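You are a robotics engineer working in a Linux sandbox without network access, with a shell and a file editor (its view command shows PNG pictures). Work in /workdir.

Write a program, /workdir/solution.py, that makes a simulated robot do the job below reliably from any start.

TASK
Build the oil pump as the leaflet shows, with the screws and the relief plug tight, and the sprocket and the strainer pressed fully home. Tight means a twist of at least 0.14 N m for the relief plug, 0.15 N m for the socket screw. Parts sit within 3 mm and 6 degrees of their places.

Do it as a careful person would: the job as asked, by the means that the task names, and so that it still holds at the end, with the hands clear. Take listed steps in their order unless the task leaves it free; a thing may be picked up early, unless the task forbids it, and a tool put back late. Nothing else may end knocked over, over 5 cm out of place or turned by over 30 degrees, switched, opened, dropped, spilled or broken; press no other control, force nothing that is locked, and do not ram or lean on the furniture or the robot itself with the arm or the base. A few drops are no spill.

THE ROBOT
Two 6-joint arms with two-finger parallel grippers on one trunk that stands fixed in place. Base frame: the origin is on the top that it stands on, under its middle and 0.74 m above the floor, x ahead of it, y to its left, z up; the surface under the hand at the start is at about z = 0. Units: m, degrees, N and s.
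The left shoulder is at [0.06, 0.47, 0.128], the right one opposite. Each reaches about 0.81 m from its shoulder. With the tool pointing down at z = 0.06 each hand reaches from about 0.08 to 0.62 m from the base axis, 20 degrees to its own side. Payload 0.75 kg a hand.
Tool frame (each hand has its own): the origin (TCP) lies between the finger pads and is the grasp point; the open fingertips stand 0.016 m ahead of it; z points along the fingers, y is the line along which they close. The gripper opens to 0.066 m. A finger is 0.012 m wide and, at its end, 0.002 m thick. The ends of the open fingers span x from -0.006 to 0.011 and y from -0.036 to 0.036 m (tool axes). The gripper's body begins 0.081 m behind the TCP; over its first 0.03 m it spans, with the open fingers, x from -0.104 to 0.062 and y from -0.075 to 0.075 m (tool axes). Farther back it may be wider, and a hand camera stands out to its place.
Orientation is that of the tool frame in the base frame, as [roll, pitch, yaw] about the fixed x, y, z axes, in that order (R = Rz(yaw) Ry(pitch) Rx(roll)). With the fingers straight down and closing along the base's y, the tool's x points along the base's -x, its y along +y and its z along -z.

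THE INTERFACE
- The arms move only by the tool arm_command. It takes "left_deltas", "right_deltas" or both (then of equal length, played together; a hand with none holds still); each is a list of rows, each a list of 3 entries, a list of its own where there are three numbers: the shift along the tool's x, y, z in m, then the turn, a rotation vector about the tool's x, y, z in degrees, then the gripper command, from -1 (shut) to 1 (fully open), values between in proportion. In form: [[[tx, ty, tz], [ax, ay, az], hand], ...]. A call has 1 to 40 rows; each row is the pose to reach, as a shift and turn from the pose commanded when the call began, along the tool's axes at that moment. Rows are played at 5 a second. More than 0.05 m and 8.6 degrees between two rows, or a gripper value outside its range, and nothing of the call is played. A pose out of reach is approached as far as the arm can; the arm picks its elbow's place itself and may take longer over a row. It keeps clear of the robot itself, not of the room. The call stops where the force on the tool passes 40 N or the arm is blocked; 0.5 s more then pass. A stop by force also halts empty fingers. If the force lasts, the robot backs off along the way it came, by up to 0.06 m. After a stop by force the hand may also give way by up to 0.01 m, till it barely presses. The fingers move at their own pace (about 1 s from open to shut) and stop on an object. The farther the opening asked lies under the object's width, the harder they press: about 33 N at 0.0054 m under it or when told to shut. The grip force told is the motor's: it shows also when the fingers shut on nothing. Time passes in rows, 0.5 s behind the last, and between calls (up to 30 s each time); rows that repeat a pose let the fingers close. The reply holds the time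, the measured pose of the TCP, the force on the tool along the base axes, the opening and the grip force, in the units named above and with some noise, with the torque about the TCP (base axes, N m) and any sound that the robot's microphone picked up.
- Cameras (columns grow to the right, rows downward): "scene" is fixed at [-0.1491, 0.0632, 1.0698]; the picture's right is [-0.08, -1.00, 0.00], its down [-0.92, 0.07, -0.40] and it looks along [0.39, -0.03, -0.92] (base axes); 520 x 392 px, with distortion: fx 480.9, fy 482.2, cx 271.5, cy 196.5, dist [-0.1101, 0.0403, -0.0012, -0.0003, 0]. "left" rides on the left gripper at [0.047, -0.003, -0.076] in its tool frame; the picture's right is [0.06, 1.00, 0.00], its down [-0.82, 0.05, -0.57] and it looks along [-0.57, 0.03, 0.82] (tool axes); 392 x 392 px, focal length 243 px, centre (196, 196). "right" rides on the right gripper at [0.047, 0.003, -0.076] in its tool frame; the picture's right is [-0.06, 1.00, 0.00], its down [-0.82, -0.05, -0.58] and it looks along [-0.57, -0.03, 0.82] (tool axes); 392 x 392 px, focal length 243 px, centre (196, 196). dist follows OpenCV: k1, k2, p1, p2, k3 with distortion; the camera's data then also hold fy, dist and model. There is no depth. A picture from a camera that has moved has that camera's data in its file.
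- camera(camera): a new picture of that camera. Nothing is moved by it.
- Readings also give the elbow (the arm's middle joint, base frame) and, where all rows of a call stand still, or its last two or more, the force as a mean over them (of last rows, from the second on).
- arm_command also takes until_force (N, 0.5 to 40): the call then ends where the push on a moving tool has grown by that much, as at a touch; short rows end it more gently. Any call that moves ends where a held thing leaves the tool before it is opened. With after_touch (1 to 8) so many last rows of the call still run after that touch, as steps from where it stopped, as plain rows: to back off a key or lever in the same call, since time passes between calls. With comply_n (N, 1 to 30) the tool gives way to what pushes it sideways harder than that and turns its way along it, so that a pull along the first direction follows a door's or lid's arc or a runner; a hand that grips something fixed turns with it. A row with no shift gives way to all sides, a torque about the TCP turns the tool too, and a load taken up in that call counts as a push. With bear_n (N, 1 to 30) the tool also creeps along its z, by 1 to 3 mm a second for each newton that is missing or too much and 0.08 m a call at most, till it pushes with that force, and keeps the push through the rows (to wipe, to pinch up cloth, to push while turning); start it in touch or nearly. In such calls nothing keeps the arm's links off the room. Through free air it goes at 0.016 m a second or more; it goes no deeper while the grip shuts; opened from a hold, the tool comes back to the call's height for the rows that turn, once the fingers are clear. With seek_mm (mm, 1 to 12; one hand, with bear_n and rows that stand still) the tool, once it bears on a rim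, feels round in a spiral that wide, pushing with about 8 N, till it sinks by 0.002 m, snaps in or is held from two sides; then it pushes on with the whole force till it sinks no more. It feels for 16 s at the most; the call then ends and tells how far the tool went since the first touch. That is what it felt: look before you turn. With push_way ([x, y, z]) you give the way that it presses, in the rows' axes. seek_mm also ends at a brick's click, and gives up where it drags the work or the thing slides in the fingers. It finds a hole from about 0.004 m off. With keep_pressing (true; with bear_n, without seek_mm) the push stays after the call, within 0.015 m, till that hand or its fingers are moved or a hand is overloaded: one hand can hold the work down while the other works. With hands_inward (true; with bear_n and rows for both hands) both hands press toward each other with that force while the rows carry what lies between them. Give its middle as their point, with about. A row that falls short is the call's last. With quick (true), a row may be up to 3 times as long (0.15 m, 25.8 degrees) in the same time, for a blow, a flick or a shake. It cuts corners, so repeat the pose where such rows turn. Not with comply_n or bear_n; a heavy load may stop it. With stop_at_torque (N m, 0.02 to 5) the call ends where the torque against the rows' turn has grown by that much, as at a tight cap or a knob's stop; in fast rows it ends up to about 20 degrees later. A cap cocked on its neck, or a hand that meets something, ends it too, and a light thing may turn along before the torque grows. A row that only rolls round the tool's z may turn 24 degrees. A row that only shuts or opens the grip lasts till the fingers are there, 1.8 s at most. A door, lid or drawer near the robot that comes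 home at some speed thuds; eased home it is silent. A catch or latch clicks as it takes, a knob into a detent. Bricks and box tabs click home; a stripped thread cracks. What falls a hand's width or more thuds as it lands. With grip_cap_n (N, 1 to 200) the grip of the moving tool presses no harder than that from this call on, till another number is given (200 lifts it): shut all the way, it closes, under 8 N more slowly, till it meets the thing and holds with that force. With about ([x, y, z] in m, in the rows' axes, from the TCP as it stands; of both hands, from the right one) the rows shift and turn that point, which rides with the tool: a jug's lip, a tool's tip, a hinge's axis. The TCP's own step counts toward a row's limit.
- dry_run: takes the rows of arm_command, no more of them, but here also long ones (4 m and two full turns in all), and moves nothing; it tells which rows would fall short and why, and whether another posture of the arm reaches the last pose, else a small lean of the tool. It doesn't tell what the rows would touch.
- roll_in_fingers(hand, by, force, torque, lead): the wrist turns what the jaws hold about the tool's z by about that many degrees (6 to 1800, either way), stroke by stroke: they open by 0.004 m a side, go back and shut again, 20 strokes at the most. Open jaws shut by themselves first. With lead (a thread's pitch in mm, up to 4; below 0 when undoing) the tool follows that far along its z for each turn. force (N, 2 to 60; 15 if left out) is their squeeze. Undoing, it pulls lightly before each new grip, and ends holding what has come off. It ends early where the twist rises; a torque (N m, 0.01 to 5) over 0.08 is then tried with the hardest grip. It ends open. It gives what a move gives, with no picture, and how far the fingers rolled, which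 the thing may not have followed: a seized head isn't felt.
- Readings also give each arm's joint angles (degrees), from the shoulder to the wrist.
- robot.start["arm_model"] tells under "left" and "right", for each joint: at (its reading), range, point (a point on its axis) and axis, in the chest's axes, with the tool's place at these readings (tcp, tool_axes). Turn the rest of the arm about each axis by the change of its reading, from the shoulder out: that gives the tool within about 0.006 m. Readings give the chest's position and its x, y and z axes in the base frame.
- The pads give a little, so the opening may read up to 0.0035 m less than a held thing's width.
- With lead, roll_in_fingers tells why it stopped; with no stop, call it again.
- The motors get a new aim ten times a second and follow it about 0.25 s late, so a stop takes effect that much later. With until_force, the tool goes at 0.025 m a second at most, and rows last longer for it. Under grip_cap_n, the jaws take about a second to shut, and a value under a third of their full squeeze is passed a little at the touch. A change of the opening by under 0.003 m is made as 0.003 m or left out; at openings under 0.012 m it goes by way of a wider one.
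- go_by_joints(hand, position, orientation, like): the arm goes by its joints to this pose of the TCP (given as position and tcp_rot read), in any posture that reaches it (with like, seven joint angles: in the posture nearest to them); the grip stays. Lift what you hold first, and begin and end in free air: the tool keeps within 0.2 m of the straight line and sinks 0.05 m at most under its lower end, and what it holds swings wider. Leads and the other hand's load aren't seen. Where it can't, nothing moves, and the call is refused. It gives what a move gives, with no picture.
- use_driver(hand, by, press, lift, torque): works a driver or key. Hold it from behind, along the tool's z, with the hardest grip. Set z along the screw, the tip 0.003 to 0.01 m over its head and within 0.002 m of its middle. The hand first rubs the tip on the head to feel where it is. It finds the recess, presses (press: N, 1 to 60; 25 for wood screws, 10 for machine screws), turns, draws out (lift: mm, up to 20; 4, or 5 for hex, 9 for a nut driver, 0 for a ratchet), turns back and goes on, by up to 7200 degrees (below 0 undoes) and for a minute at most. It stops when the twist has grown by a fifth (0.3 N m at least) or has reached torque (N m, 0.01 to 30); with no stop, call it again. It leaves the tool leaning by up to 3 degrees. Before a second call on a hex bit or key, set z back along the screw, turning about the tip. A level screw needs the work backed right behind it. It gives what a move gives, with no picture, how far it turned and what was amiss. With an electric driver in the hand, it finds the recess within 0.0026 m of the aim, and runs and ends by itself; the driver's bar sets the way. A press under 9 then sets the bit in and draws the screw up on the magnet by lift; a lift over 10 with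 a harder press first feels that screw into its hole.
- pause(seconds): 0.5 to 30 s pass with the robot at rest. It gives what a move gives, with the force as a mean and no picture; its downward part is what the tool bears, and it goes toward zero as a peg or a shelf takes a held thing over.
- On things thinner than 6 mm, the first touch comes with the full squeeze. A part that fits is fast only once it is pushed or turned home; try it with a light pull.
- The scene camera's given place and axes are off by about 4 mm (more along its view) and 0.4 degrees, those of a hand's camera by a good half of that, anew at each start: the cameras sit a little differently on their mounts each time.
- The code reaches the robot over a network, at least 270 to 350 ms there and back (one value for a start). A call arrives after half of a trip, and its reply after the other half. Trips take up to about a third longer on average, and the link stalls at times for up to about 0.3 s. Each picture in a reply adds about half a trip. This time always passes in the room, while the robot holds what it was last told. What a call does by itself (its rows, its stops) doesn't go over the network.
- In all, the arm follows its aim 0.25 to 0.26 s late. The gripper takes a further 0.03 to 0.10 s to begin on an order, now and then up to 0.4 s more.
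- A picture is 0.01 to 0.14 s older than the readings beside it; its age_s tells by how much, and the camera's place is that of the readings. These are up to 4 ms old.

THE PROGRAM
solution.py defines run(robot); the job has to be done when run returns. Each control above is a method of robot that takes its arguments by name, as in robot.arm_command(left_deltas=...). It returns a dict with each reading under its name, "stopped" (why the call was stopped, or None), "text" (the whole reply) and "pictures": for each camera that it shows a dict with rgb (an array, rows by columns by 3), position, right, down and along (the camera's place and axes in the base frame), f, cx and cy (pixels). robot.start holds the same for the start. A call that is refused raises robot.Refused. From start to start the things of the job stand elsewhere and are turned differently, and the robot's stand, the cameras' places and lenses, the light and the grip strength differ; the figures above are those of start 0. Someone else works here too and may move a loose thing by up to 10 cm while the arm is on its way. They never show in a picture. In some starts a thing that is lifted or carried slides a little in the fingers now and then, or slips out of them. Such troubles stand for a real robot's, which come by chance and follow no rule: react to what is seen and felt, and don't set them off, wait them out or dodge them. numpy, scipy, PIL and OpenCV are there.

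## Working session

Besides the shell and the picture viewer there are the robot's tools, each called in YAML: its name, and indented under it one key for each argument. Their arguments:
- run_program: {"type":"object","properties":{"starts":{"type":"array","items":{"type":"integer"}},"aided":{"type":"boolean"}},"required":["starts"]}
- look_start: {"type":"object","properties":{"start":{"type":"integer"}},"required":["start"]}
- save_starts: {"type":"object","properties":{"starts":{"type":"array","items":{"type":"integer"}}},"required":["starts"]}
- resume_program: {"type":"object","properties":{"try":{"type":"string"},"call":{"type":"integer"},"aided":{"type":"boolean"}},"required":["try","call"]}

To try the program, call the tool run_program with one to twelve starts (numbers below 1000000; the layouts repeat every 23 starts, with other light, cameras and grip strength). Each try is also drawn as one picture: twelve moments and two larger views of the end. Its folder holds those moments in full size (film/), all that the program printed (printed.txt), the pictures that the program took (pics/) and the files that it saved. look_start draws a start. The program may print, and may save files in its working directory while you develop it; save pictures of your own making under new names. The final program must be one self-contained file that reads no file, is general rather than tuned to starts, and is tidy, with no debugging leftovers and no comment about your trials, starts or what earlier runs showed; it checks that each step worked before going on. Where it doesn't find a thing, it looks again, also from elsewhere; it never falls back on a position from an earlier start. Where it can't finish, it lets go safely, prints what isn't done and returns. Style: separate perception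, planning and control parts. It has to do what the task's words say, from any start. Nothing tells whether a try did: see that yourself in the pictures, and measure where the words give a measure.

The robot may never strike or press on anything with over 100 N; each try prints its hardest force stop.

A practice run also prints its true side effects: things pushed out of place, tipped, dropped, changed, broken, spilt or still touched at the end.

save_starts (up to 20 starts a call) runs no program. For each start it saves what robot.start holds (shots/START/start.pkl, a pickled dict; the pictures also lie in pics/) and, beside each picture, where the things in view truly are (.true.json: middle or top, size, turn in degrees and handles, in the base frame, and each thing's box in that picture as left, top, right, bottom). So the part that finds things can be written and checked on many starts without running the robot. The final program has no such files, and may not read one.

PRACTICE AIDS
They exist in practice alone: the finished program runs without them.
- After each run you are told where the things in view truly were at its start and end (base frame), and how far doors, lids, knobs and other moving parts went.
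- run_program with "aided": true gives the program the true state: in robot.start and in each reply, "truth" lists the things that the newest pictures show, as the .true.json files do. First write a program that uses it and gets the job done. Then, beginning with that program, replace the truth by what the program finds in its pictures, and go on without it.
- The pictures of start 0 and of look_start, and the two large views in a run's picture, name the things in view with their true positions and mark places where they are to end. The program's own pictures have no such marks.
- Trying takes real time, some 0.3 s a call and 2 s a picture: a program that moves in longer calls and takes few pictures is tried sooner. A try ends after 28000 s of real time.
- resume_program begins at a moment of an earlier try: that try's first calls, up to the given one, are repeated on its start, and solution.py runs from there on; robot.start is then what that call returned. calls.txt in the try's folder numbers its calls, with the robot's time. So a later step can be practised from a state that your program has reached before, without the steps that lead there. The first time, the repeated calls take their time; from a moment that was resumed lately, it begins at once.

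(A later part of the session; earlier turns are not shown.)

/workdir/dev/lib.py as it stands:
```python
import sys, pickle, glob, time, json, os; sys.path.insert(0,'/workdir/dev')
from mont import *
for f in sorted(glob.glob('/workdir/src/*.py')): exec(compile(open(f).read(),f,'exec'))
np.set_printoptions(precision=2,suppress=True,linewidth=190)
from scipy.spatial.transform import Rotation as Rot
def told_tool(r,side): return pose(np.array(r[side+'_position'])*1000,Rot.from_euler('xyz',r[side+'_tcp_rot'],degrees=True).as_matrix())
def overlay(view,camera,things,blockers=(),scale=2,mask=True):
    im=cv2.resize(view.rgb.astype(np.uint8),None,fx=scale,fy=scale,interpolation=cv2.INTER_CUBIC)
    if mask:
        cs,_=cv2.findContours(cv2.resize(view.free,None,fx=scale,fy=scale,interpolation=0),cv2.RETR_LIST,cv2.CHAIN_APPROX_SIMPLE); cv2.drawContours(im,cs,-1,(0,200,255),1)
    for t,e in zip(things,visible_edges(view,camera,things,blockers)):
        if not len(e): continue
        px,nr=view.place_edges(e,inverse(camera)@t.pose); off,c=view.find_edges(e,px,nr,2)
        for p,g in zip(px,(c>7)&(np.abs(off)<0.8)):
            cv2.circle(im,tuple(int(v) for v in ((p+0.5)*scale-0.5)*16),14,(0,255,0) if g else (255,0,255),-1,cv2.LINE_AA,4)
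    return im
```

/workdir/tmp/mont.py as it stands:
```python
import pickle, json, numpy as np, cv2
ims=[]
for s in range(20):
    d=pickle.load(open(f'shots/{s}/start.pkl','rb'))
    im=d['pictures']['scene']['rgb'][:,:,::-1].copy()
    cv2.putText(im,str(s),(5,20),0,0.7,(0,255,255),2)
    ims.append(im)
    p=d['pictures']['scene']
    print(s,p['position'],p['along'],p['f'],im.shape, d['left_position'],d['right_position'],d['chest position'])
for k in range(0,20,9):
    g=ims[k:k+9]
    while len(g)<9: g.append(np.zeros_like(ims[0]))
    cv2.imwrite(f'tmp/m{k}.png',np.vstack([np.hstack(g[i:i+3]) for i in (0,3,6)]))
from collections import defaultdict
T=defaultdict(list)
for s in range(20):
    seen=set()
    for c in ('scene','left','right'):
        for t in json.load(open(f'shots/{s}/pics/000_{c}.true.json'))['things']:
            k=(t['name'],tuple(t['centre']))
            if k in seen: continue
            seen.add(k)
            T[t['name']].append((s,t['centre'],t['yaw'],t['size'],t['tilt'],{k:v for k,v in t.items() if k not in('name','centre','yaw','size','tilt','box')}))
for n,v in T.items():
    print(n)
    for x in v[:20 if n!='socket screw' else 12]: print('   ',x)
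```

```bash
cd /workdir && cat dev/scrap.py dev/see.py
```

```text
class Scrap:
    def __init__(s, robot):
        s.robot=robot
        s.tr=tr={t['name']:t for t in robot.start['truth']}
        sh=np.array(tr['hex key']['centre'])*1000-[307,-178,70]; sh[2]=0
        s.body=Thing('body',body_shape(),flat_pose(255+sh[0],95+sh[1])); s.lt=Thing('lt',tray_shape(55),flat_pose(255+sh[0],320+sh[1])); s.rt=Thing('rt',tray_shape(56),flat_pose(255+sh[0],-140+sh[1]))
        s.things=[s.body,s.lt,s.rt]; s.P={}
        for n,f,t,x,y,z in (('pin',pin_shape,s.lt,45,-25,4),('drive',drive_gear_shape,s.lt,45,30,4),('strainer',strainer_shape,s.lt,-45,30,4),('dowel0',dowel_shape,s.lt,-48,-30,4),('dowel1',dowel_shape,s.lt,-8,-30,4),
             ('piston',piston_shape,s.rt,20,36,4),('spring',spring_shape,s.rt,20,0,4),('plug',plug_shape,s.rt,-30,-38,9),('screw0',screw_shape,s.rt,-48,36,4),('screw1',screw_shape,s.rt,-14,36,4),('screw2',screw_shape,s.rt,-48,0,4),('screw3',screw_shape,s.rt,-14,0,4)):
            s.P[n]=Thing(n,f(),t.pose@flat_pose(x,y,z,-90)); s.things.append(s.P[n])
        s.L,s.R=Arm(robot,'left'),Arm(robot,'right'); s.eyes={a.side:Eye(robot,a) for a in (s.L,s.R)}; s.held={}
    def go(s,a,*Ts,**kw):
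        qs=[];q=a.joints
        for T in Ts:
            q=a.calibration.joints_for(T,q); qs.append(q)
            if q is None: raise RuntimeError(f'unreachable {T[:3,3]}')
        return a.follow(qs,**kw)
    def line(s,a,T,**kw):
        return s.go(a,*between(a.tool(),T,max(1,int(np.linalg.norm(T[:3,3]-a.tool()[:3,3])/15))),**kw)
    def grip(s,a,w,**kw):
        a.asked_opening=w; a.play([a.aim]*6,**kw); log('grip',w,a.opening,a.squeeze,a.reply['stopped'])
    def look(s,a,tag,moving=()):
        e=s.eyes[a.side]; v=e.shoot(); c0=e.camera()[0]; bl=[]
        if a.side in s.held: p,H=s.held[a.side]; bl=[Thing('h',p.shape,a.tool()@H)]
        f=e.fix(v,s.things+[m for m in moving if m not in s.things],moving,bl)
        log(len(s.robot.log),'look',tag,None if f is None else (round(f.share(),2),f.count(),difference(f.camera@inverse(e.mount),c0@inverse(e.mount))))
        if f:
            for m in moving: log('  moved',m.name,difference(f.pose_of(m),m.pose),round(f.share(m),2)); m.pose=f.pose_of(m)
        LOG.append((tag,a.side,s.robot.log[-1][2],e.camera()[0],e.mount,a.opening,[(t.name,t.pose) for t in s.things],[(t.name,t.pose) for t in ([Thing(p.name,None,bl[0].pose)] if bl else [])]))
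        return v
    def over(s,a,p,yaw,pitch,dist):
        Rt=pointing_down(yaw,pitch); C=pose((0,0,0),Rt)@s.eyes[a.side].mount
        d=unit(C[:3,:3]@[0,-0.15,1]); return pose(np.array(p)-d*dist-C[:3,3],Rt)
    def prepare(s,arms):
        s.go(s.R,pose((200,-350,270),pointing_down(0))); s.go(s.L,pose((200,300,270),pointing_down(0)))
        for a in arms:
            k=1 if a is s.L else -1
            s.go(a,pose((150,300*k,200),pointing_down(0,-20)))
            for w in (66,25): s.grip(a,w); s.eyes[a.side].learn_mount()
            s.grip(a,66); s.go(a,pose((200,300*k,230),pointing_down(0)))
            for yaw,pitch,d in ((-60*k,0,270),(-90*k,10,200)):
                s.go(a,s.over(a,s.body.pose[:3,3]+(0,0,40),yaw,pitch,d)); s.look(a,'body')
            s.go(a,pose((200,300*k,210),pointing_down(0)))
    def settle(s,a,T,point=(0,0,16),tol=0.5,n=6,h=(-0.7,0.7)):
        point=np.array(point,float); k=len(s.robot.log); a.line_up(T,point,h,tol,tries=n)
        log('settle',len(s.robot.log)-k,apply(a.tool(),point)-apply(T,point),difference(a.tool(),T)[3:])
    def sync(s,a,T):
        q0=a.joints; q=a.calibration.joints_for(T,a.joints); C=a.chain.place(q)[0]
        from scipy.spatial.transform import Rotation as Rot
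        a.note(s.robot.go_by_joints(hand=a.side,position=(C[:3,3]/1000).tolist(),orientation=Rot.from_matrix(C[:3,:3]).as_euler('xyz',degrees=True).tolist()))
        a.aim=q; a.friction.expect_change(1); a.friction.learn(a.aim-a.joints,a.joints-q0); log('sync lead',a.aim-a.joints,'centre',a.friction.centre,sound(a.reply))
    def tau(s,a): return -a.chain.jacobian(a.joints).T@np.r_[a.force*0.0573,a.torque]
    def seek(s,a,T,force=10,mm=3,n=2,**kw):
        t0=a.reply['clock']; way=a.tool()[:3,:3].T@[0,0,-1]
        if way[2]<0.99: kw['push_way']=way.tolist()
        if mm: kw['seek_mm']=mm
        a.play([a.aim]*n,bear_n=force,**kw); H=s.held[a.side][1] if a.side in s.held else np.eye(4)
        log(len(s.robot.log),'seek',round(a.reply['clock']-t0,1),difference(a.tool()@H,T@H),a.force,a.opening,'mean',a.reply.get(a.side+'_mean force'),'\n    ',sound(a.reply))
        s.resync(a)
    def resync(s,a):
        from scipy.spatial.transform import Rotation as Rot
        q0=a.joints; t0=a.tool(); c0=a.reply['clock']; q=a.joints+a.friction.centre; C=a.chain.place(q)[0]
        a.note(s.robot.go_by_joints(hand=a.side,position=(C[:3,3]/1000).tolist(),orientation=Rot.from_matrix(C[:3,:3]).as_euler('xyz',degrees=True).tolist()))
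        a.aim=q; log('  resync',round(a.reply['clock']-c0,1),difference(a.tool(),t0),a.force,sound(a.reply))
    def roll(s,a,**kw):
        t0=a.tool(); c0=a.reply['clock']
        a.note(s.robot.roll_in_fingers(hand=a.side,**kw)); a.asked_opening=a.opening
        log(len(s.robot.log),'roll',kw,round(a.reply['clock']-c0,1),difference(a.tool(),t0),a.opening,a.torque,sound(a.reply)); s.resync(a)
    def twist(s,a,angle,step=12,**kw):
        n=int(np.ceil(abs(angle)/step)); g=2*a.asked_opening/66-1; t0=a.tool(); q0=a.joints
        rows=[[[0,0,0],[0,0,angle*min(k+1,n)/n],g] for k in range(n+2)]
        a.note(s.robot.arm_command(**{a.side+'_deltas':rows},**kw)); a.aim=a.aim+np.r_[np.zeros(5),angle*s.sense(a)]
        log(len(s.robot.log),'twist',angle,'got',round((a.joints-q0)[5],2),'lead',round((a.aim-a.joints)[5],2),'moved',difference(a.tool(),t0)[:3],'tq',a.torque@a.read[:3,2],a.force,a.opening,sound(a.reply))
        if a.reply['stopped'] or 'bear_n' in kw: s.resync(a)
        return not a.reply['stopped']
    def sense(s,a): return np.sign(a.chain.place(a.joints)[2][5]@a.read[:3,2])
    def inhand(s,a,spread=(1,.3,1,.5,3,3)):
        e=s.eyes[a.side]; v=e.shoot(); p,H=s.held[a.side]; Z=pose(R=pointing_down(0))
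        t=Thing(p.name,p.shape,Z@H,spread); f=Fit(v,Z@e.mount,[t],None,[t]).run((8,6,4,3,2,2)); H2=inverse(Z)@f.pose_of(t)
        log('inhand',difference(H2,H),round(f.share(),2),f.count(),np.sqrt(np.diag(f.covariance_of(t))))
        if f.share()>0.4: s.held[a.side]=(p,H2)
        LOG.append(('inhand',a.side,s.robot.log[-1][2],Z@e.mount,e.mount,a.opening,[],[(p.name,f.pose_of(t))]))
    def lift(s,a,h):
        q=a.calibration.joints_for(shifted(a.tool(),(0,0,h)),a.joints); q0=a.joints
        a.play(a.rows_to(a.aim,a.aim+q-q0,10)+[a.aim+q-q0]); a.friction.learn(a.aim-a.joints,a.joints-q0); log('lifted by',difference(a.tool(),a.calibration.predict(q0)[0]),'centre',a.friction.centre)
    def high(s,a,T,z=190):
        t=a.tool(); s.go(a,shifted(t,(0,0,max(z-t[2,3],0))),shifted(T,(0,0,max(z-T[2,3],0))),T)
    def pick(s,a,part,point,Rt,width,clear,room=12,**kw):
        T=pose(apply(part.pose,point)-Rt[:,2]*16,Rt)
        s.high(a,shifted(T,(0,0,clear+35))); s.look(a,'pick far',[part] if part.information is not None else [])
        s.grip(a,min(66,width+room)); T=pose(apply(part.pose,point)-Rt[:,2]*16,Rt)
        s.line(a,shifted(T,(0,0,clear+4))); s.settle(a,shifted(T,(0,0,clear+4)),tol=1); s.look(a,'pick near',[part] if part.information is not None else [])
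        T=pose(apply(part.pose,point)-Rt[:,2]*16,Rt)
        s.line(a,shifted(T,(0,0,2))); s.settle(a,T); s.grip(a,0,**kw)
        if part in s.things: s.things.remove(part)
        s.held[a.side]=(part,inverse(a.tool())@part.pose); s.look(a,'gripped'); s.held[a.side]=(part,inverse(a.tool())@part.pose); log('in hand',s.held[a.side][1][:3,3])
        for h in (5,10,18): s.go(a,shifted(T,(0,0,h)),free=False); log('lift',difference(a.tool(),T)[:3],a.force,a.opening)
        s.line(a,shifted(T,(0,0,50))); s.look(a,'lifted')
    def bring(s,a,goal,yaw,rise,z=190,tol=0.4):
        """goal: part pose at the mouth"""
        part,H=s.held[a.side]
        if yaw is not None: goal=goal@flat_pose(0,0,0,yaw)
        T=goal@inverse(H)
        s.high(a,shifted(T,(0,0,rise+12)),z); s.look(a,'place far')
        s.go(a,shifted(T,(0,0,rise+3))); s.settle(a,shifted(T,(0,0,rise)),H[:3,3],1); s.look(a,'place near'); s.settle(a,shifted(T,(0,0,rise)),H[:3,3],tol)
        return T
    def descend(s,a,T,hs):
        for h in hs:
            ok=s.go(a,shifted(T,(0,0,h)),free=False); log(len(s.robot.log),'down',h,difference(a.tool(),T),a.force,a.opening,'' if ok else a.reply['text'][:300], sound(a.reply))
            if not ok: break
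    def let_go(s,a,w,rest):
        part,H=s.held.pop(a.side); s.grip(a,w); log(sound(a.reply)); part.pose=rest; s.things.append(part)
        s.lift(a,35); s.grip(a,66); s.look(a,'released'); s.truth(part.name)
    def truth(s,name=''):
        for t in s.robot.log[-1][2].get('truth',[]):
            c=np.array(t['centre'])*1000-s.body.pose[:3,3]
            if abs(c[1])<100 and abs(c[0])<80: log('   truth',t['name'],c,t['yaw'],t['tilt'],t['foot_top_z'])
    def save(s,name):
        import copyreg
        r=s.robot
        for o in (s,s.L,s.R,*s.eyes.values()): o.robot=None
        def plain(o,depth=0): return o
        sys.modules.setdefault(__name__,type(sys)(__name__)).__dict__.update({k:v for k,v in globals().items() if isinstance(v,type)})
        pickle.dump(s,open(name+'.pkl','wb')); log('saved',name,'after call',len(r.log))
        for o in (s,s.L,s.R,*s.eyes.values()): o.robot=r
def restore(robot,path):
    sys.modules.setdefault(__name__,type(sys)(__name__)).__dict__.update({k:v for k,v in globals().items() if isinstance(v,type)})
    s=pickle.load(open(path,'rb'))
    for o in (s,s.L,s.R,*s.eyes.values()): o.robot=robot
    return s
def sound(r): return ' '.join(l for l in r['text'].split('\n') if not l.startswith(('left_','right_','clock','chest','left joints allow','right joints allow')))[:700]
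exec(open('dev/lib.py').read())
def shape_of(n):
    return dict(body=body_shape,lt=lambda:tray_shape(55),rt=lambda:tray_shape(56),drive=drive_gear_shape,idler=idler_gear_shape).get(n,globals().get(n.rstrip('0123')+'_shape'))()
L=pickle.load(open(glob.glob(f'runs/{sys.argv[1]}*/log.pkl')[0],'rb'))
if len(sys.argv)==2: print([(i,x[0]) for i,x in enumerate(L)]); sys.exit()
ims=[];lab=[]
for a in sys.argv[2:]:
    i=int(a.rstrip('r')); tag,side,r,cam,M,op,th,held=L[i]; v=View(r['pictures'][side]); v.free=1-v.silhouette(fingers_shape(op),inverse(M),1)
    im=overlay(v,cam,[] or [Thing(n,shape_of(n),T) for n,T in th+held],scale=2) if a[-1]!='r' else cv2.resize(v.rgb.astype(np.uint8),None,fx=2,fy=2,interpolation=cv2.INTER_CUBIC)
    ims.append(im[20:500,150:650]); lab.append(f'{i} {tag}')
mont(ims,'tmp/a.png',3,1,lab)
```

```bash
cd /workdir && cat dev/lib.py dev/mont.py dev/exp10.py dev/exp17.py dev/exp20.py; ls runs; cat shots/0/pics/000_scene.true.json | head -c 2500; ls shots/0 shots/0/pics
```

```text
import sys, pickle, glob, time, json, os; sys.path.insert(0,'/workdir/dev')
from mont import *
for f in sorted(glob.glob('/workdir/src/*.py')): exec(compile(open(f).read(),f,'exec'))
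np.set_printoptions(precision=2,suppress=True,linewidth=190)
from scipy.spatial.transform import Rotation as Rot
def told_tool(r,side): return pose(np.array(r[side+'_position'])*1000,Rot.from_euler('xyz',r[side+'_tcp_rot'],degrees=True).as_matrix())
def overlay(view,camera,things,blockers=(),scale=2,mask=True):
    im=cv2.resize(view.rgb.astype(np.uint8),None,fx=scale,fy=scale,interpolation=cv2.INTER_CUBIC)
    if mask:
        cs,_=cv2.findContours(cv2.resize(view.free,None,fx=scale,fy=scale,interpolation=0),cv2.RETR_LIST,cv2.CHAIN_APPROX_SIMPLE); cv2.drawContours(im,cs,-1,(0,200,255),1)
    for t,e in zip(things,visible_edges(view,camera,things,blockers)):
        if not len(e): continue
        px,nr=view.place_edges(e,inverse(camera)@t.pose); off,c=view.find_edges(e,px,nr,2)
        for p,g in zip(px,(c>7)&(np.abs(off)<0.8)):
            cv2.circle(im,tuple(int(v) for v in ((p+0.5)*scale-0.5)*16),14,(0,255,0) if g else (255,0,255),-1,cv2.LINE_AA,4)
    return im
import cv2, numpy as np
def mont(ims, path, cols=3, scale=1.0, labels=None):
    out=[]
    for i,im in enumerate(ims):
        im=np.ascontiguousarray(im[:,:,::-1]) if im.ndim==3 else cv2.cvtColor(im,cv2.COLOR_GRAY2BGR)
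        if scale!=1: im=cv2.resize(im,None,fx=scale,fy=scale,interpolation=cv2.INTER_CUBIC if scale>1 else cv2.INTER_AREA)
        cv2.putText(im,str(labels[i] if labels else i),(4,16),0,0.55,(0,255,255),1,cv2.LINE_AA)
        out.append(im)
    H=max(o.shape[0] for o in out); W=max(o.shape[1] for o in out)
    out=[cv2.copyMakeBorder(o,0,H-o.shape[0],0,W-o.shape[1],cv2.BORDER_CONSTANT) for o in out]
    while len(out)%cols: out.append(np.zeros_like(out[0]))
    cv2.imwrite(path,np.vstack([np.hstack(out[i:i+cols]) for i in range(0,len(out),cols)]))
def plot(series, w=460, h=300, title=''):
    """series: list of (x,y) ; returns rgb"""
    im=np.full((h,w,3),255,np.uint8)
    X=np.concatenate([np.ravel(s[0]) for s in series]); Y=np.concatenate([np.ravel(s[1]) for s in series])
    x0,x1,y0,y1=X.min(),X.max()+1e-9,Y.min(),Y.max()+1e-9
    f=lambda x,y:(int(45+(x-x0)/(x1-x0)*(w-55)),int(h-20-(y-y0)/(y1-y0)*(h-45)))
    for k in np.linspace(0,1,5):
        y=y0+k*(y1-y0); cv2.line(im,f(x0,y),f(x1,y),(225,225,225)); cv2.putText(im,'%.2f'%y,(0,f(x0,y)[1]),0,0.38,(0,0,0),1,cv2.LINE_AA)
        x=x0+k*(x1-x0); cv2.putText(im,'%.1f'%x,(f(x,y0)[0]-18,h-4),0,0.38,(0,0,0),1,cv2.LINE_AA)
    C=[(200,0,0),(0,0,220),(0,150,0),(200,120,0),(150,0,150),(0,150,150),(0,0,0)]
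    for i,(x,y) in enumerate(series):
        P=[f(a,b) for a,b in zip(x,y)]
        for a,b in zip(P,P[1:]): cv2.line(im,a,b,C[i%7],1,cv2.LINE_AA)
        for a in P: cv2.circle(im,a,2,C[i%7],-1)
    cv2.putText(im,title,(60,14),0,0.45,(0,0,0),1,cv2.LINE_AA)
    return im
def experiment(robot):
    rng=np.random.default_rng(int(abs(robot.start['left_position'][0])*1e4))
    s=Scrap(robot); s.prepare([s.L,s.R]); B=s.body.pose[:3,3]
    for a,base,Rt in ((s.L,B+(0,0,110),pointing_down(-60)),(s.R,B+(0,-40,120),pointing_down(65,20))):
        s.go(a,pose(base+(0,0,60),Rt)); point=np.array([0,0,40.])
        for trial in range(8):
            T=pose(base+rng.uniform(-1,1,3)*(25,25,5),Rt)
            s.go(a,shifted(T,(0,0,30))); s.go(a,shifted(T,(0,0,14))); s.go(a,shifted(T,(0,0,3)))
            def lat():
                m=apply(a.tool(),point)-apply(T,point); return np.r_[(m-a.dip_way(point)[0]*m[2])[:2],m[2]]
            e0=lat(); n=len(robot.log); r=a.line_up(T,point,(1.2,3.5)); n=len(robot.log)-n; e1=lat()
            a.note(robot.pause(seconds=1)); e2=lat(); a.dip(point,e2[2]+4.5); e3=lat(); a.dip(point,e3[2]-2); e4=lat()
            log(a.side,n,e0,e1,e2,e3,e4)
        log(a.friction.centre,a.friction.band)
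        s.grip(a,0); T=pose(B+(-30,-5 if a is s.L else -30,BODY_TOP)-Rt[:,2]*16,Rt); tip=np.array([0,0,16.])
        s.go(a,shifted(T,(0,0,20))); s.look(a,'x'); s.go(a,shifted(T,(0,0,3))); a.line_up(T,tip,(1.2,3.5),0.6); a.dip(tip,7)
        for F in (5,10,10,20,20,30,30,35,35,0):
            ok=a.bear(np.array([0,0,-F]),tip)
            J=a.chain.jacobian(a.joints); tau=J.T@np.r_[a.force*0.0573,a.torque]
            log('F',F,apply(a.tool(),tip)-apply(T,tip),difference(a.tool(),T)[3:],a.force,'lead',a.aim-a.joints-a.friction.centre,'tau',tau,'' if ok else sound(a.reply))
            if not ok: break
        s.go(a,shifted(T,(0,0,30))); log(a.aim-a.joints); s.go(a,shifted(T,(0,0,100)))
        s.go(a,pose((200,350 if a is s.L else -350,250),pointing_down(0)))
def experiment(robot):
    s=restore(robot,'/workdir/runs/019_start10/d.pkl'); L=s.L; R=s.R; B=s.body.pose
    log('sense',s.sense(R),R.joints,R.chain.limits[5])
    part,H=s.held['right']; T=B@flat_pose(*RELIEF_AT,COLLAR_TOP,-60)@inverse(H)
    s.line(R,shifted(T,(0,0,4))); R.line_up(T,H[:3,3],(1,2.5),0.3); log(difference(R.tool(),T)); R.dip(H[:3,3],6); log('dipped',difference(R.tool(),T),R.force)
    s.look(R,'in'); s.truth(); s.seek(R,T,6,3); s.look(R,'in'); s.truth()
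    s.twist(R,120,bear_n=4); s.look(R,'in'); s.truth()
    s.grip(R,36); s.held.pop('right'); s.look(R,'in'); s.truth()
    for k in range(8):
        yaw=[t for t in robot.log[-1][2]['truth'] if t['name']=='relief plug'][0]; z=yaw['foot_top_z'][0]*1000; yaw=yaw['yaw']
        q=R.joints.copy(); s.twist(R,(-160-q[5]*s.sense(R)),24)
        y0=yaw_of(R.tool()@pose(R=pointing_down(0))); y0+=wrapped(yaw+30-y0,60)
        G=pose(apply(B,(*RELIEF_AT,z+12+16)),pointing_down(y0)); s.go(R,G); s.settle(R,G,tol=0.7)
        s.grip(R,0,grip_cap_n=12)
        ok=s.twist(R,300,10,stop_at_torque=0.1); s.look(R,'in'); s.truth()
        if not ok: break
        s.grip(R,36)
    s.save('e')
def experiment(robot):
    rng=np.random.default_rng(int(abs(robot.start['left_position'][0])*1e4))
    s=Scrap(robot); B=s.body.pose[:3,3]
    s.sync(s.R,pose((200,-350,250),pointing_down(0))); s.sync(s.L,pose((200,350,250),pointing_down(0)))
    for a in (s.L,s.R):
        k=1 if a is s.L else -1; n=0
        while n<9:
            p=np.array([rng.uniform(50,330),k*rng.uniform(-80 if a is s.L else -100,450),rng.uniform(215,230)])
            T=pose(p+(0,0,0 if a is s.R else -60),pointing_down(rng.uniform(-90,90),rng.uniform(-10,30)))
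            if p[0]<150 and abs(p[1])<250: continue
            q=a.calibration.joints_for(T,a.joints)
            if q is None or (q<a.chain.limits[:,0]+8).any() or (q>a.chain.limits[:,1]-8).any() or q[2]<35 or abs(q[4])<20: continue
            n+=1; a.play(a.rows_to(a.aim,q,40)+[q]); a.play([q]*3)
            for j in range(2):
                d=rng.choice([-1,1],6)*rng.uniform(1.5,2.5,6)*(1,1.2,1,1,1,1); d[1:3]=np.abs(d[1:3])*(-1,1)*rng.choice([-1,1])
                for sg in (1,-1): a.play(a.rows_to(a.aim,q+sg*d,15)+[q+sg*d]*2)
            a.note(robot.pause(seconds=1)); a.note(robot.pause(seconds=4))
        s.sync(a,pose((200,k*350,250),pointing_down(0)))
002_start1
003_start10
004_start10
005_start10
006_start10
007_start10
008_start3
008_start5
008_start7
009_start10
009_start3
010_start1
010_start10
011_start10
012_start10
013_start10
013_start3
014_start10
015_start10
016_start10
017_start10
018_start10
019_start10
020_start10
021_start10
022_start10
023_start10
023_start3
023_start7
024_start3
025_start3
{"time_s": 0.0, "things": [{"name": "idler pin", "centre": [0.3, 0.295, 0.023], "size": [0.012, 0.012, 0.037], "yaw": -90.0, "tilt": 0, "foot_top_z": [0.004, 0.041], "box": [159, 204, 166, 212]}, {"name": "drive gear", "centre": [0.3, 0.349, 0.05], "size": [0.038, 0.038, 0.092], "yaw": -90.0, "tilt": 0, "foot_top_z": [0.004, 0.096], "box": [136, 202, 149, 218]}, {"name": "relief piston", "centre": [0.275, -0.104, 0.015], "size": [0.014, 0.014, 0.022], "yaw": -90.0, "tilt": 0, "foot_top_z": [0.004, 0.026], "box": [328, 204, 334, 211]}, {"name": "relief spring", "centre": [0.275, -0.14, 0.015], "size": [0.012, 0.012, 0.021], "yaw": -90.0, "tilt": 0, "foot_top_z": [0.004, 0.025], "box": [343, 203, 349, 210]}, {"name": "pump cover", "centre": [0.413, 0.411, 0.014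], "size": [0.116, 0.084, 0.027], "yaw": -54.0, "tilt": 0, "foot_top_z": [0.0, 0.027], "box": [102, 150, 135, 195]}, {"name": "shaft seal", "centre": [0.222, -0.25, 0.005], "size": [0.024, 0.024, 0.009], "yaw": -102.0, "tilt": 0, "foot_top_z": [0.0, 0.009], "box": [389, 220, 399, 231]}, {"name": "relief plug", "centre": [0.225, -0.178, 0.019], "size": [0.028, 0.024, 0.02], "yaw": -90.0, "tilt": 0, "foot_top_z": [0.009, 0.029], "box": [359, 218, 371, 230]}, {"name": "chain sprocket", "centre": [0.246, -0.318, 0.009], "size": [0.054, 0.054, 0.018], "yaw": -109.0, "tilt": 0, "foot_top_z": [0.0, 0.018], "box": [408, 203, 431, 226]}, {"name": "oil strainer", "centre": [0.21, 0.35, 0.044], "size": [0.05, 0.05, 0.08], "yaw": -90.0, "tilt": 0, "foot_top_z": [0.004, 0.084], "box": [120, 226, 145, 251]}, {"name": "socket screw", "centre": [0.207, -0.14, 0.018], "size": [0.013, 0.013, 0.028], "yaw": -90.0, "tilt": 0, "foot_top_z": [0.004, 0.032], "box": [348, 228, 354, 236]}, {"name": "socket screw", "centre": [0.207, -0.104, 0.018], "size": [0.013, 0.013, 0.028], "yaw": -90.0, "tilt": 0, "foot_top_z": [0.004, 0.032], "box": [333, 229, 338, 236]}, {"name": "socket screw", "centre": [0.241, -0.14, 0.018], "size": [0.013, 0.013, 0.028], "yaw": -90.0, "tilt": 0, "foot_top_z": [0.004, 0.032], "box": [346, 215, 352, 222]}, {"name": "socket screw", "centre": [0.241, -0.104, 0.018], "size": [0.013, 0.013, 0.028], "yaw": -90.0, "tilt": 0, "foot_top_z": [0.004, 0.032], "box": [331, 216, 336, 223]}, {"name": "hex key", "centre": [0.307, -0.178, 0.07], "size": [0.08, 0.018, 0.11], "yaw": -90.0, "tilt": 0, "foot_top_z": [0.015, 0.125], "box": [348, 169, 385, 191]}, {"name": "leaflet", "centre": [0.507, -0.025, 0.133], "size"shots/0:
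pics
start.pkl

shots/0/pics:
000_left.json
000_left.png
000_left.true.json
000_right.json
000_right.png
000_right.true.json
000_scene.json
000_scene.png
000_scene.true.json
```

View /workdir/start0/pics/000_scene.png

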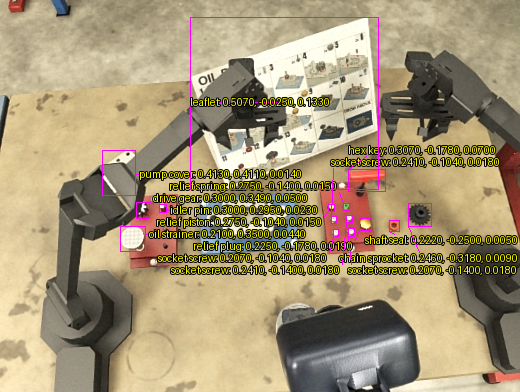

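```bash
cd /workdir && cat > tmp/q.py <<'E'
exec(open('dev/lib.py').read())
for s in (0,1,3,5,8):
    st=pickle.load(open(f'shots/{s}/start.pkl','rb'))
    for t in json.load(open(f'shots/{s}/pics/000_scene.true.json'))['things']:
        if t['name']=='leaflet': print(s,t)
print(st.keys())
for k in ('left','right'): print(st['arm_model'][k])
print([t['name'] for t in json.load(open(f'shots/0/pics/000_scene.true.json'))['things']])
E
python tmp/q.py; cat runs/020_start10/log.txt | cut -c1-260 | head -40
```

```text
0 {'name': 'leaflet', 'centre': [0.507, -0.025, 0.133], 'size': [0.42, 0.193, 0.265], 'yaw': -71.0, 'tilt': 0, 'foot_top_z': [0.0, 0.265], 'box': [190, 17, 378, 189]}
1 {'name': 'leaflet', 'centre': [0.491, 0.159, 0.133], 'size': [0.42, 0.193, 0.265], 'yaw': -75.0, 'tilt': 0, 'foot_top_z': [0.0, 0.265], 'box': [184, -9, 379, 136]}
3 {'name': 'leaflet', 'centre': [0.405, 0.022, 0.133], 'size': [0.42, 0.193, 0.265], 'yaw': -88.0, 'tilt': 0, 'foot_top_z': [0.0, 0.265], 'box': [185, 39, 376, 152]}
5 {'name': 'leaflet', 'centre': [0.437, 0.118, 0.133], 'size': [0.42, 0.193, 0.265], 'yaw': -82.0, 'tilt': 0, 'foot_top_z': [0.0, 0.265], 'box': [293, 44, 465, 256]}
8 {'name': 'leaflet', 'centre': [0.416, 0.068, 0.133], 'size': [0.42, 0.193, 0.265], 'yaw': -83.0, 'tilt': 0, 'foot_top_z': [0.0, 0.265], 'box': [151, 89, 290, 245]}
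dict_keys(['stopped', 'text', 'clock', 'left_position', 'left_tcp_rot', 'left_ft_force', 'left_torque', 'left_opening', 'left_finger_force', 'left_joint angles', 'left_elbow', 'right_position', 'right_tcp_rot', 'right_ft_force', 'right_torque', 'right_opening', 'right_finger_force', 'right_joint angles', 'right_elbow', 'chest position', 'chest axes', 'pictures', 'arm_model'])
{'at': [-0.08, -3.79, 0.0, 99.22, -0.15, 85.48, -0.22], 'range': [[-175.0, 175.0], [-104.0, 70.0], [0.0, 0.0], [2.0, 178.0], [-175.0, 175.0], [-105.0, 126.0], [-175.0, 175.0]], 'point': [[0.06, 0.47, -0.048], [0.06, 0.47, 0.0], [0.06, 0.47, 0.0], [0.0996, 0.4701, 0.3033], [0.2987, 0.4703, 0.2844], [0.3982, 0.4705, 0.275], [0.3966, 0.4707, 0.1702]], 'axis': [[0.0, 0.0, -1.0], [-0.0014, 1.0, 0.0], [0.0, 0.0, 0.0], [-0.0014, 1.0, 0.0], [-0.9955, -0.0014, 0.0945], [-0.0012, 1.0, 0.0025], [0.0157, -0.0025, 0.9999]], 'slides': [False, False, False, False, False, False, False], 'tcp': [0.3952, 0.471, 0.0752], 'tool_axes': [[-0.9999, 0.0018, 0.0149], [0.0018, 1.0, 0.0025], [-0.0149, 0.0025, -0.9999]]}
{'at': [35.67, -13.74, 0.0, 82.06, 0.07, 112.4, 35.52], 'range': [[-175.0, 175.0], [-104.0, 70.0], [0.0, 0.0], [2.0, 178.0], [-175.0, 175.0], [-105.0, 126.0], [-175.0, 175.0]], 'point': [[0.06, -0.47, -0.048], [0.06, -0.47, 0.0], [0.06, -0.47, 0.0], [0.0491, -0.4778, 0.3056], [0.2001, -0.3694, 0.3795], [0.2756, -0.3153, 0.4164], [0.2744, -0.3159, 0.3117]], 'axis': [[0.0, 0.0, 1.0], [-0.5831, 0.8124, 0.0], [0.0, 0.0, 0.0], [-0.5831, 0.8124, 0.0], [0.7549, 0.5419, 0.3694], [-0.5835, 0.8121, 0.0012], [-0.0109, -0.0064, -0.9999]], 'slides': [False, False, False, False, False, False, False], 'tcp': [0.2735, -0.3165, 0.2167], 'tool_axes': [[-0.9999, -0.0023, 0.0102], [-0.0024, 1.0, -0.0063], [-0.0101, -0.0064, -0.9999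]]}
['idler pin', 'drive gear', 'relief piston', 'relief spring', 'pump cover', 'shaft seal', 'relief plug', 'chain sprocket', 'oil strainer', 'socket screw', 'socket screw', 'socket screw', 'socket screw', 'hex key', 'leaflet']
sense 1.0 [67.22 36.69 61.49  3.37 80.87  8.63] [-175.  175.]
[-0.04  0.26  1.92 -0.23  0.19 -0.08]
dipped [ 0.92 -0.15 -1.69 -0.39  0.38 -0.16] [-2.1 -6.3 -2. ]
7 look in (0.9, 360, array([ 0.03,  0.18, -0.14, -0.01,  0.01,  0.  ]))
   truth dowel [ 31. -17.  53.] -90.0 1 [0.041, 0.065]
   truth dowel [-31.  16.  53.] -91.0 1 [0.041, 0.065]
   truth relief plug [  0. -78.  72.] -60.0 0 [0.062, 0.082]
8 seek 18.1 [ 0.83 -0.13 -2.55 -0.49 -0.13  0.25] [-3.4 -6.   0.4] 22.9 mean [0.44, -0.93, 7.53] 
     the right tool went since the first touch: [-0.0001, 0.0, -0.0007]
  resync 1.0 [-0.   -0.01 -0.   -0.04  0.03 -0.01] [ 0.9  0.  -0.5] 
10 look in (0.88, 357, array([-0.05, -0.08, -0.07, -0.03, -0.  ,  0.01]))
   truth dowel [ 31. -17.  53.] -90.0 1 [0.041, 0.065]
   truth dowel [-31.  16.  53.] -91.0 1 [0.041, 0.065]
   truth relief plug [  0. -78.  72.] -60.0 0 [0.062, 0.082]
11 twist 120 got 119.36 lead 0.41 moved [ 0.76 -2.   -0.5 ] tq -0.0915851812141858 [-3.2 -9.6  1.5] 22.9 
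  resync 1.0 [0. 0. 0. 0. 0. 0.] [ 0.1 -0.6 -0.2] 
13 look in (0.8, 267, array([ 0.19,  1.31,  0.77,  0.35, -0.01,  0.1 ]))
   truth dowel [ 31. -17.  53.] -90.0 1 [0.041, 0.065]
   truth dowel [-31.  16.  53.] -91.0 1 [0.041, 0.065]
   truth relief plug [  0. -78.  72.] -179.0 0 [0.062, 0.082]
grip 36 35.9 0.0 None
15 look in (0.71, 282, array([-0.05, -0.03,  0.  ,  0.01, -0.01,  0.01]))
   truth dowel [ 31. -17.  53.] -90.0 1 [0.041, 0.065]
   truth dowel [-31.  16.  53.] -91.0 1 [0.041, 0.065]
   truth relief plug [  0. -78.  72.] -179.0 0 [0.062, 0.082]
16 twist -287.7692760545581 got -287.79 lead -0.14 moved [2.71 1.9  0.56] tq 0.011545758276273918 [1.7 6.6 1.4] 35.9 
settle 4 [0.11 0.34 0.23] [ 0.07  0.01 -0.04]
grip 0 26.9 9.8 None
23 twist 300 got 299.71 lead 0.37 moved [-0.04  1.04 -0.45] tq -0.06544366929242351 [4.  9.7 3.1] 26.9 
24 look in (0.79, 311, array([ 0.17,  0.18,  0.  , -0.  , -0.02, -0.04]))
   truth dowel [ 31. -17.  53.] -90.0 1 [0.041, 0.065]
   truth dowel [-31.  16.  53.] -91.0 1 [0.041, 0.065]
   truth relief plug [  0. -78.  71.] -117.0 0 [0.061, 0.081]
grip 36 35.7 0.2 None
26 twist -318.03393877092986 got -317.96 lead -0.24 moved [ 1.66 -0.12  1.48] tq 0.0002039189239873489 [ 1.8  4.  -0.4] 35.7 
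settle 1 [-0.01  0.31 -0.13] [ 0.22 -0.01 -0.24]
grip 0 26.9 9.7 None
30 twist 300 got 299.26 lead 0.61 moved [ 0.64  1.1  -0.28] tq -0.06449446519569663 [ 4.6 10.   3.9] 26.9 
31 look in (0.75, 285, array([-0.08, -0.11, -0.03, -0.04, -0.01, -0.02]))
   truth dowel [ 31. -17.  53.] -90.0 1 [0.041, 0.065]
```

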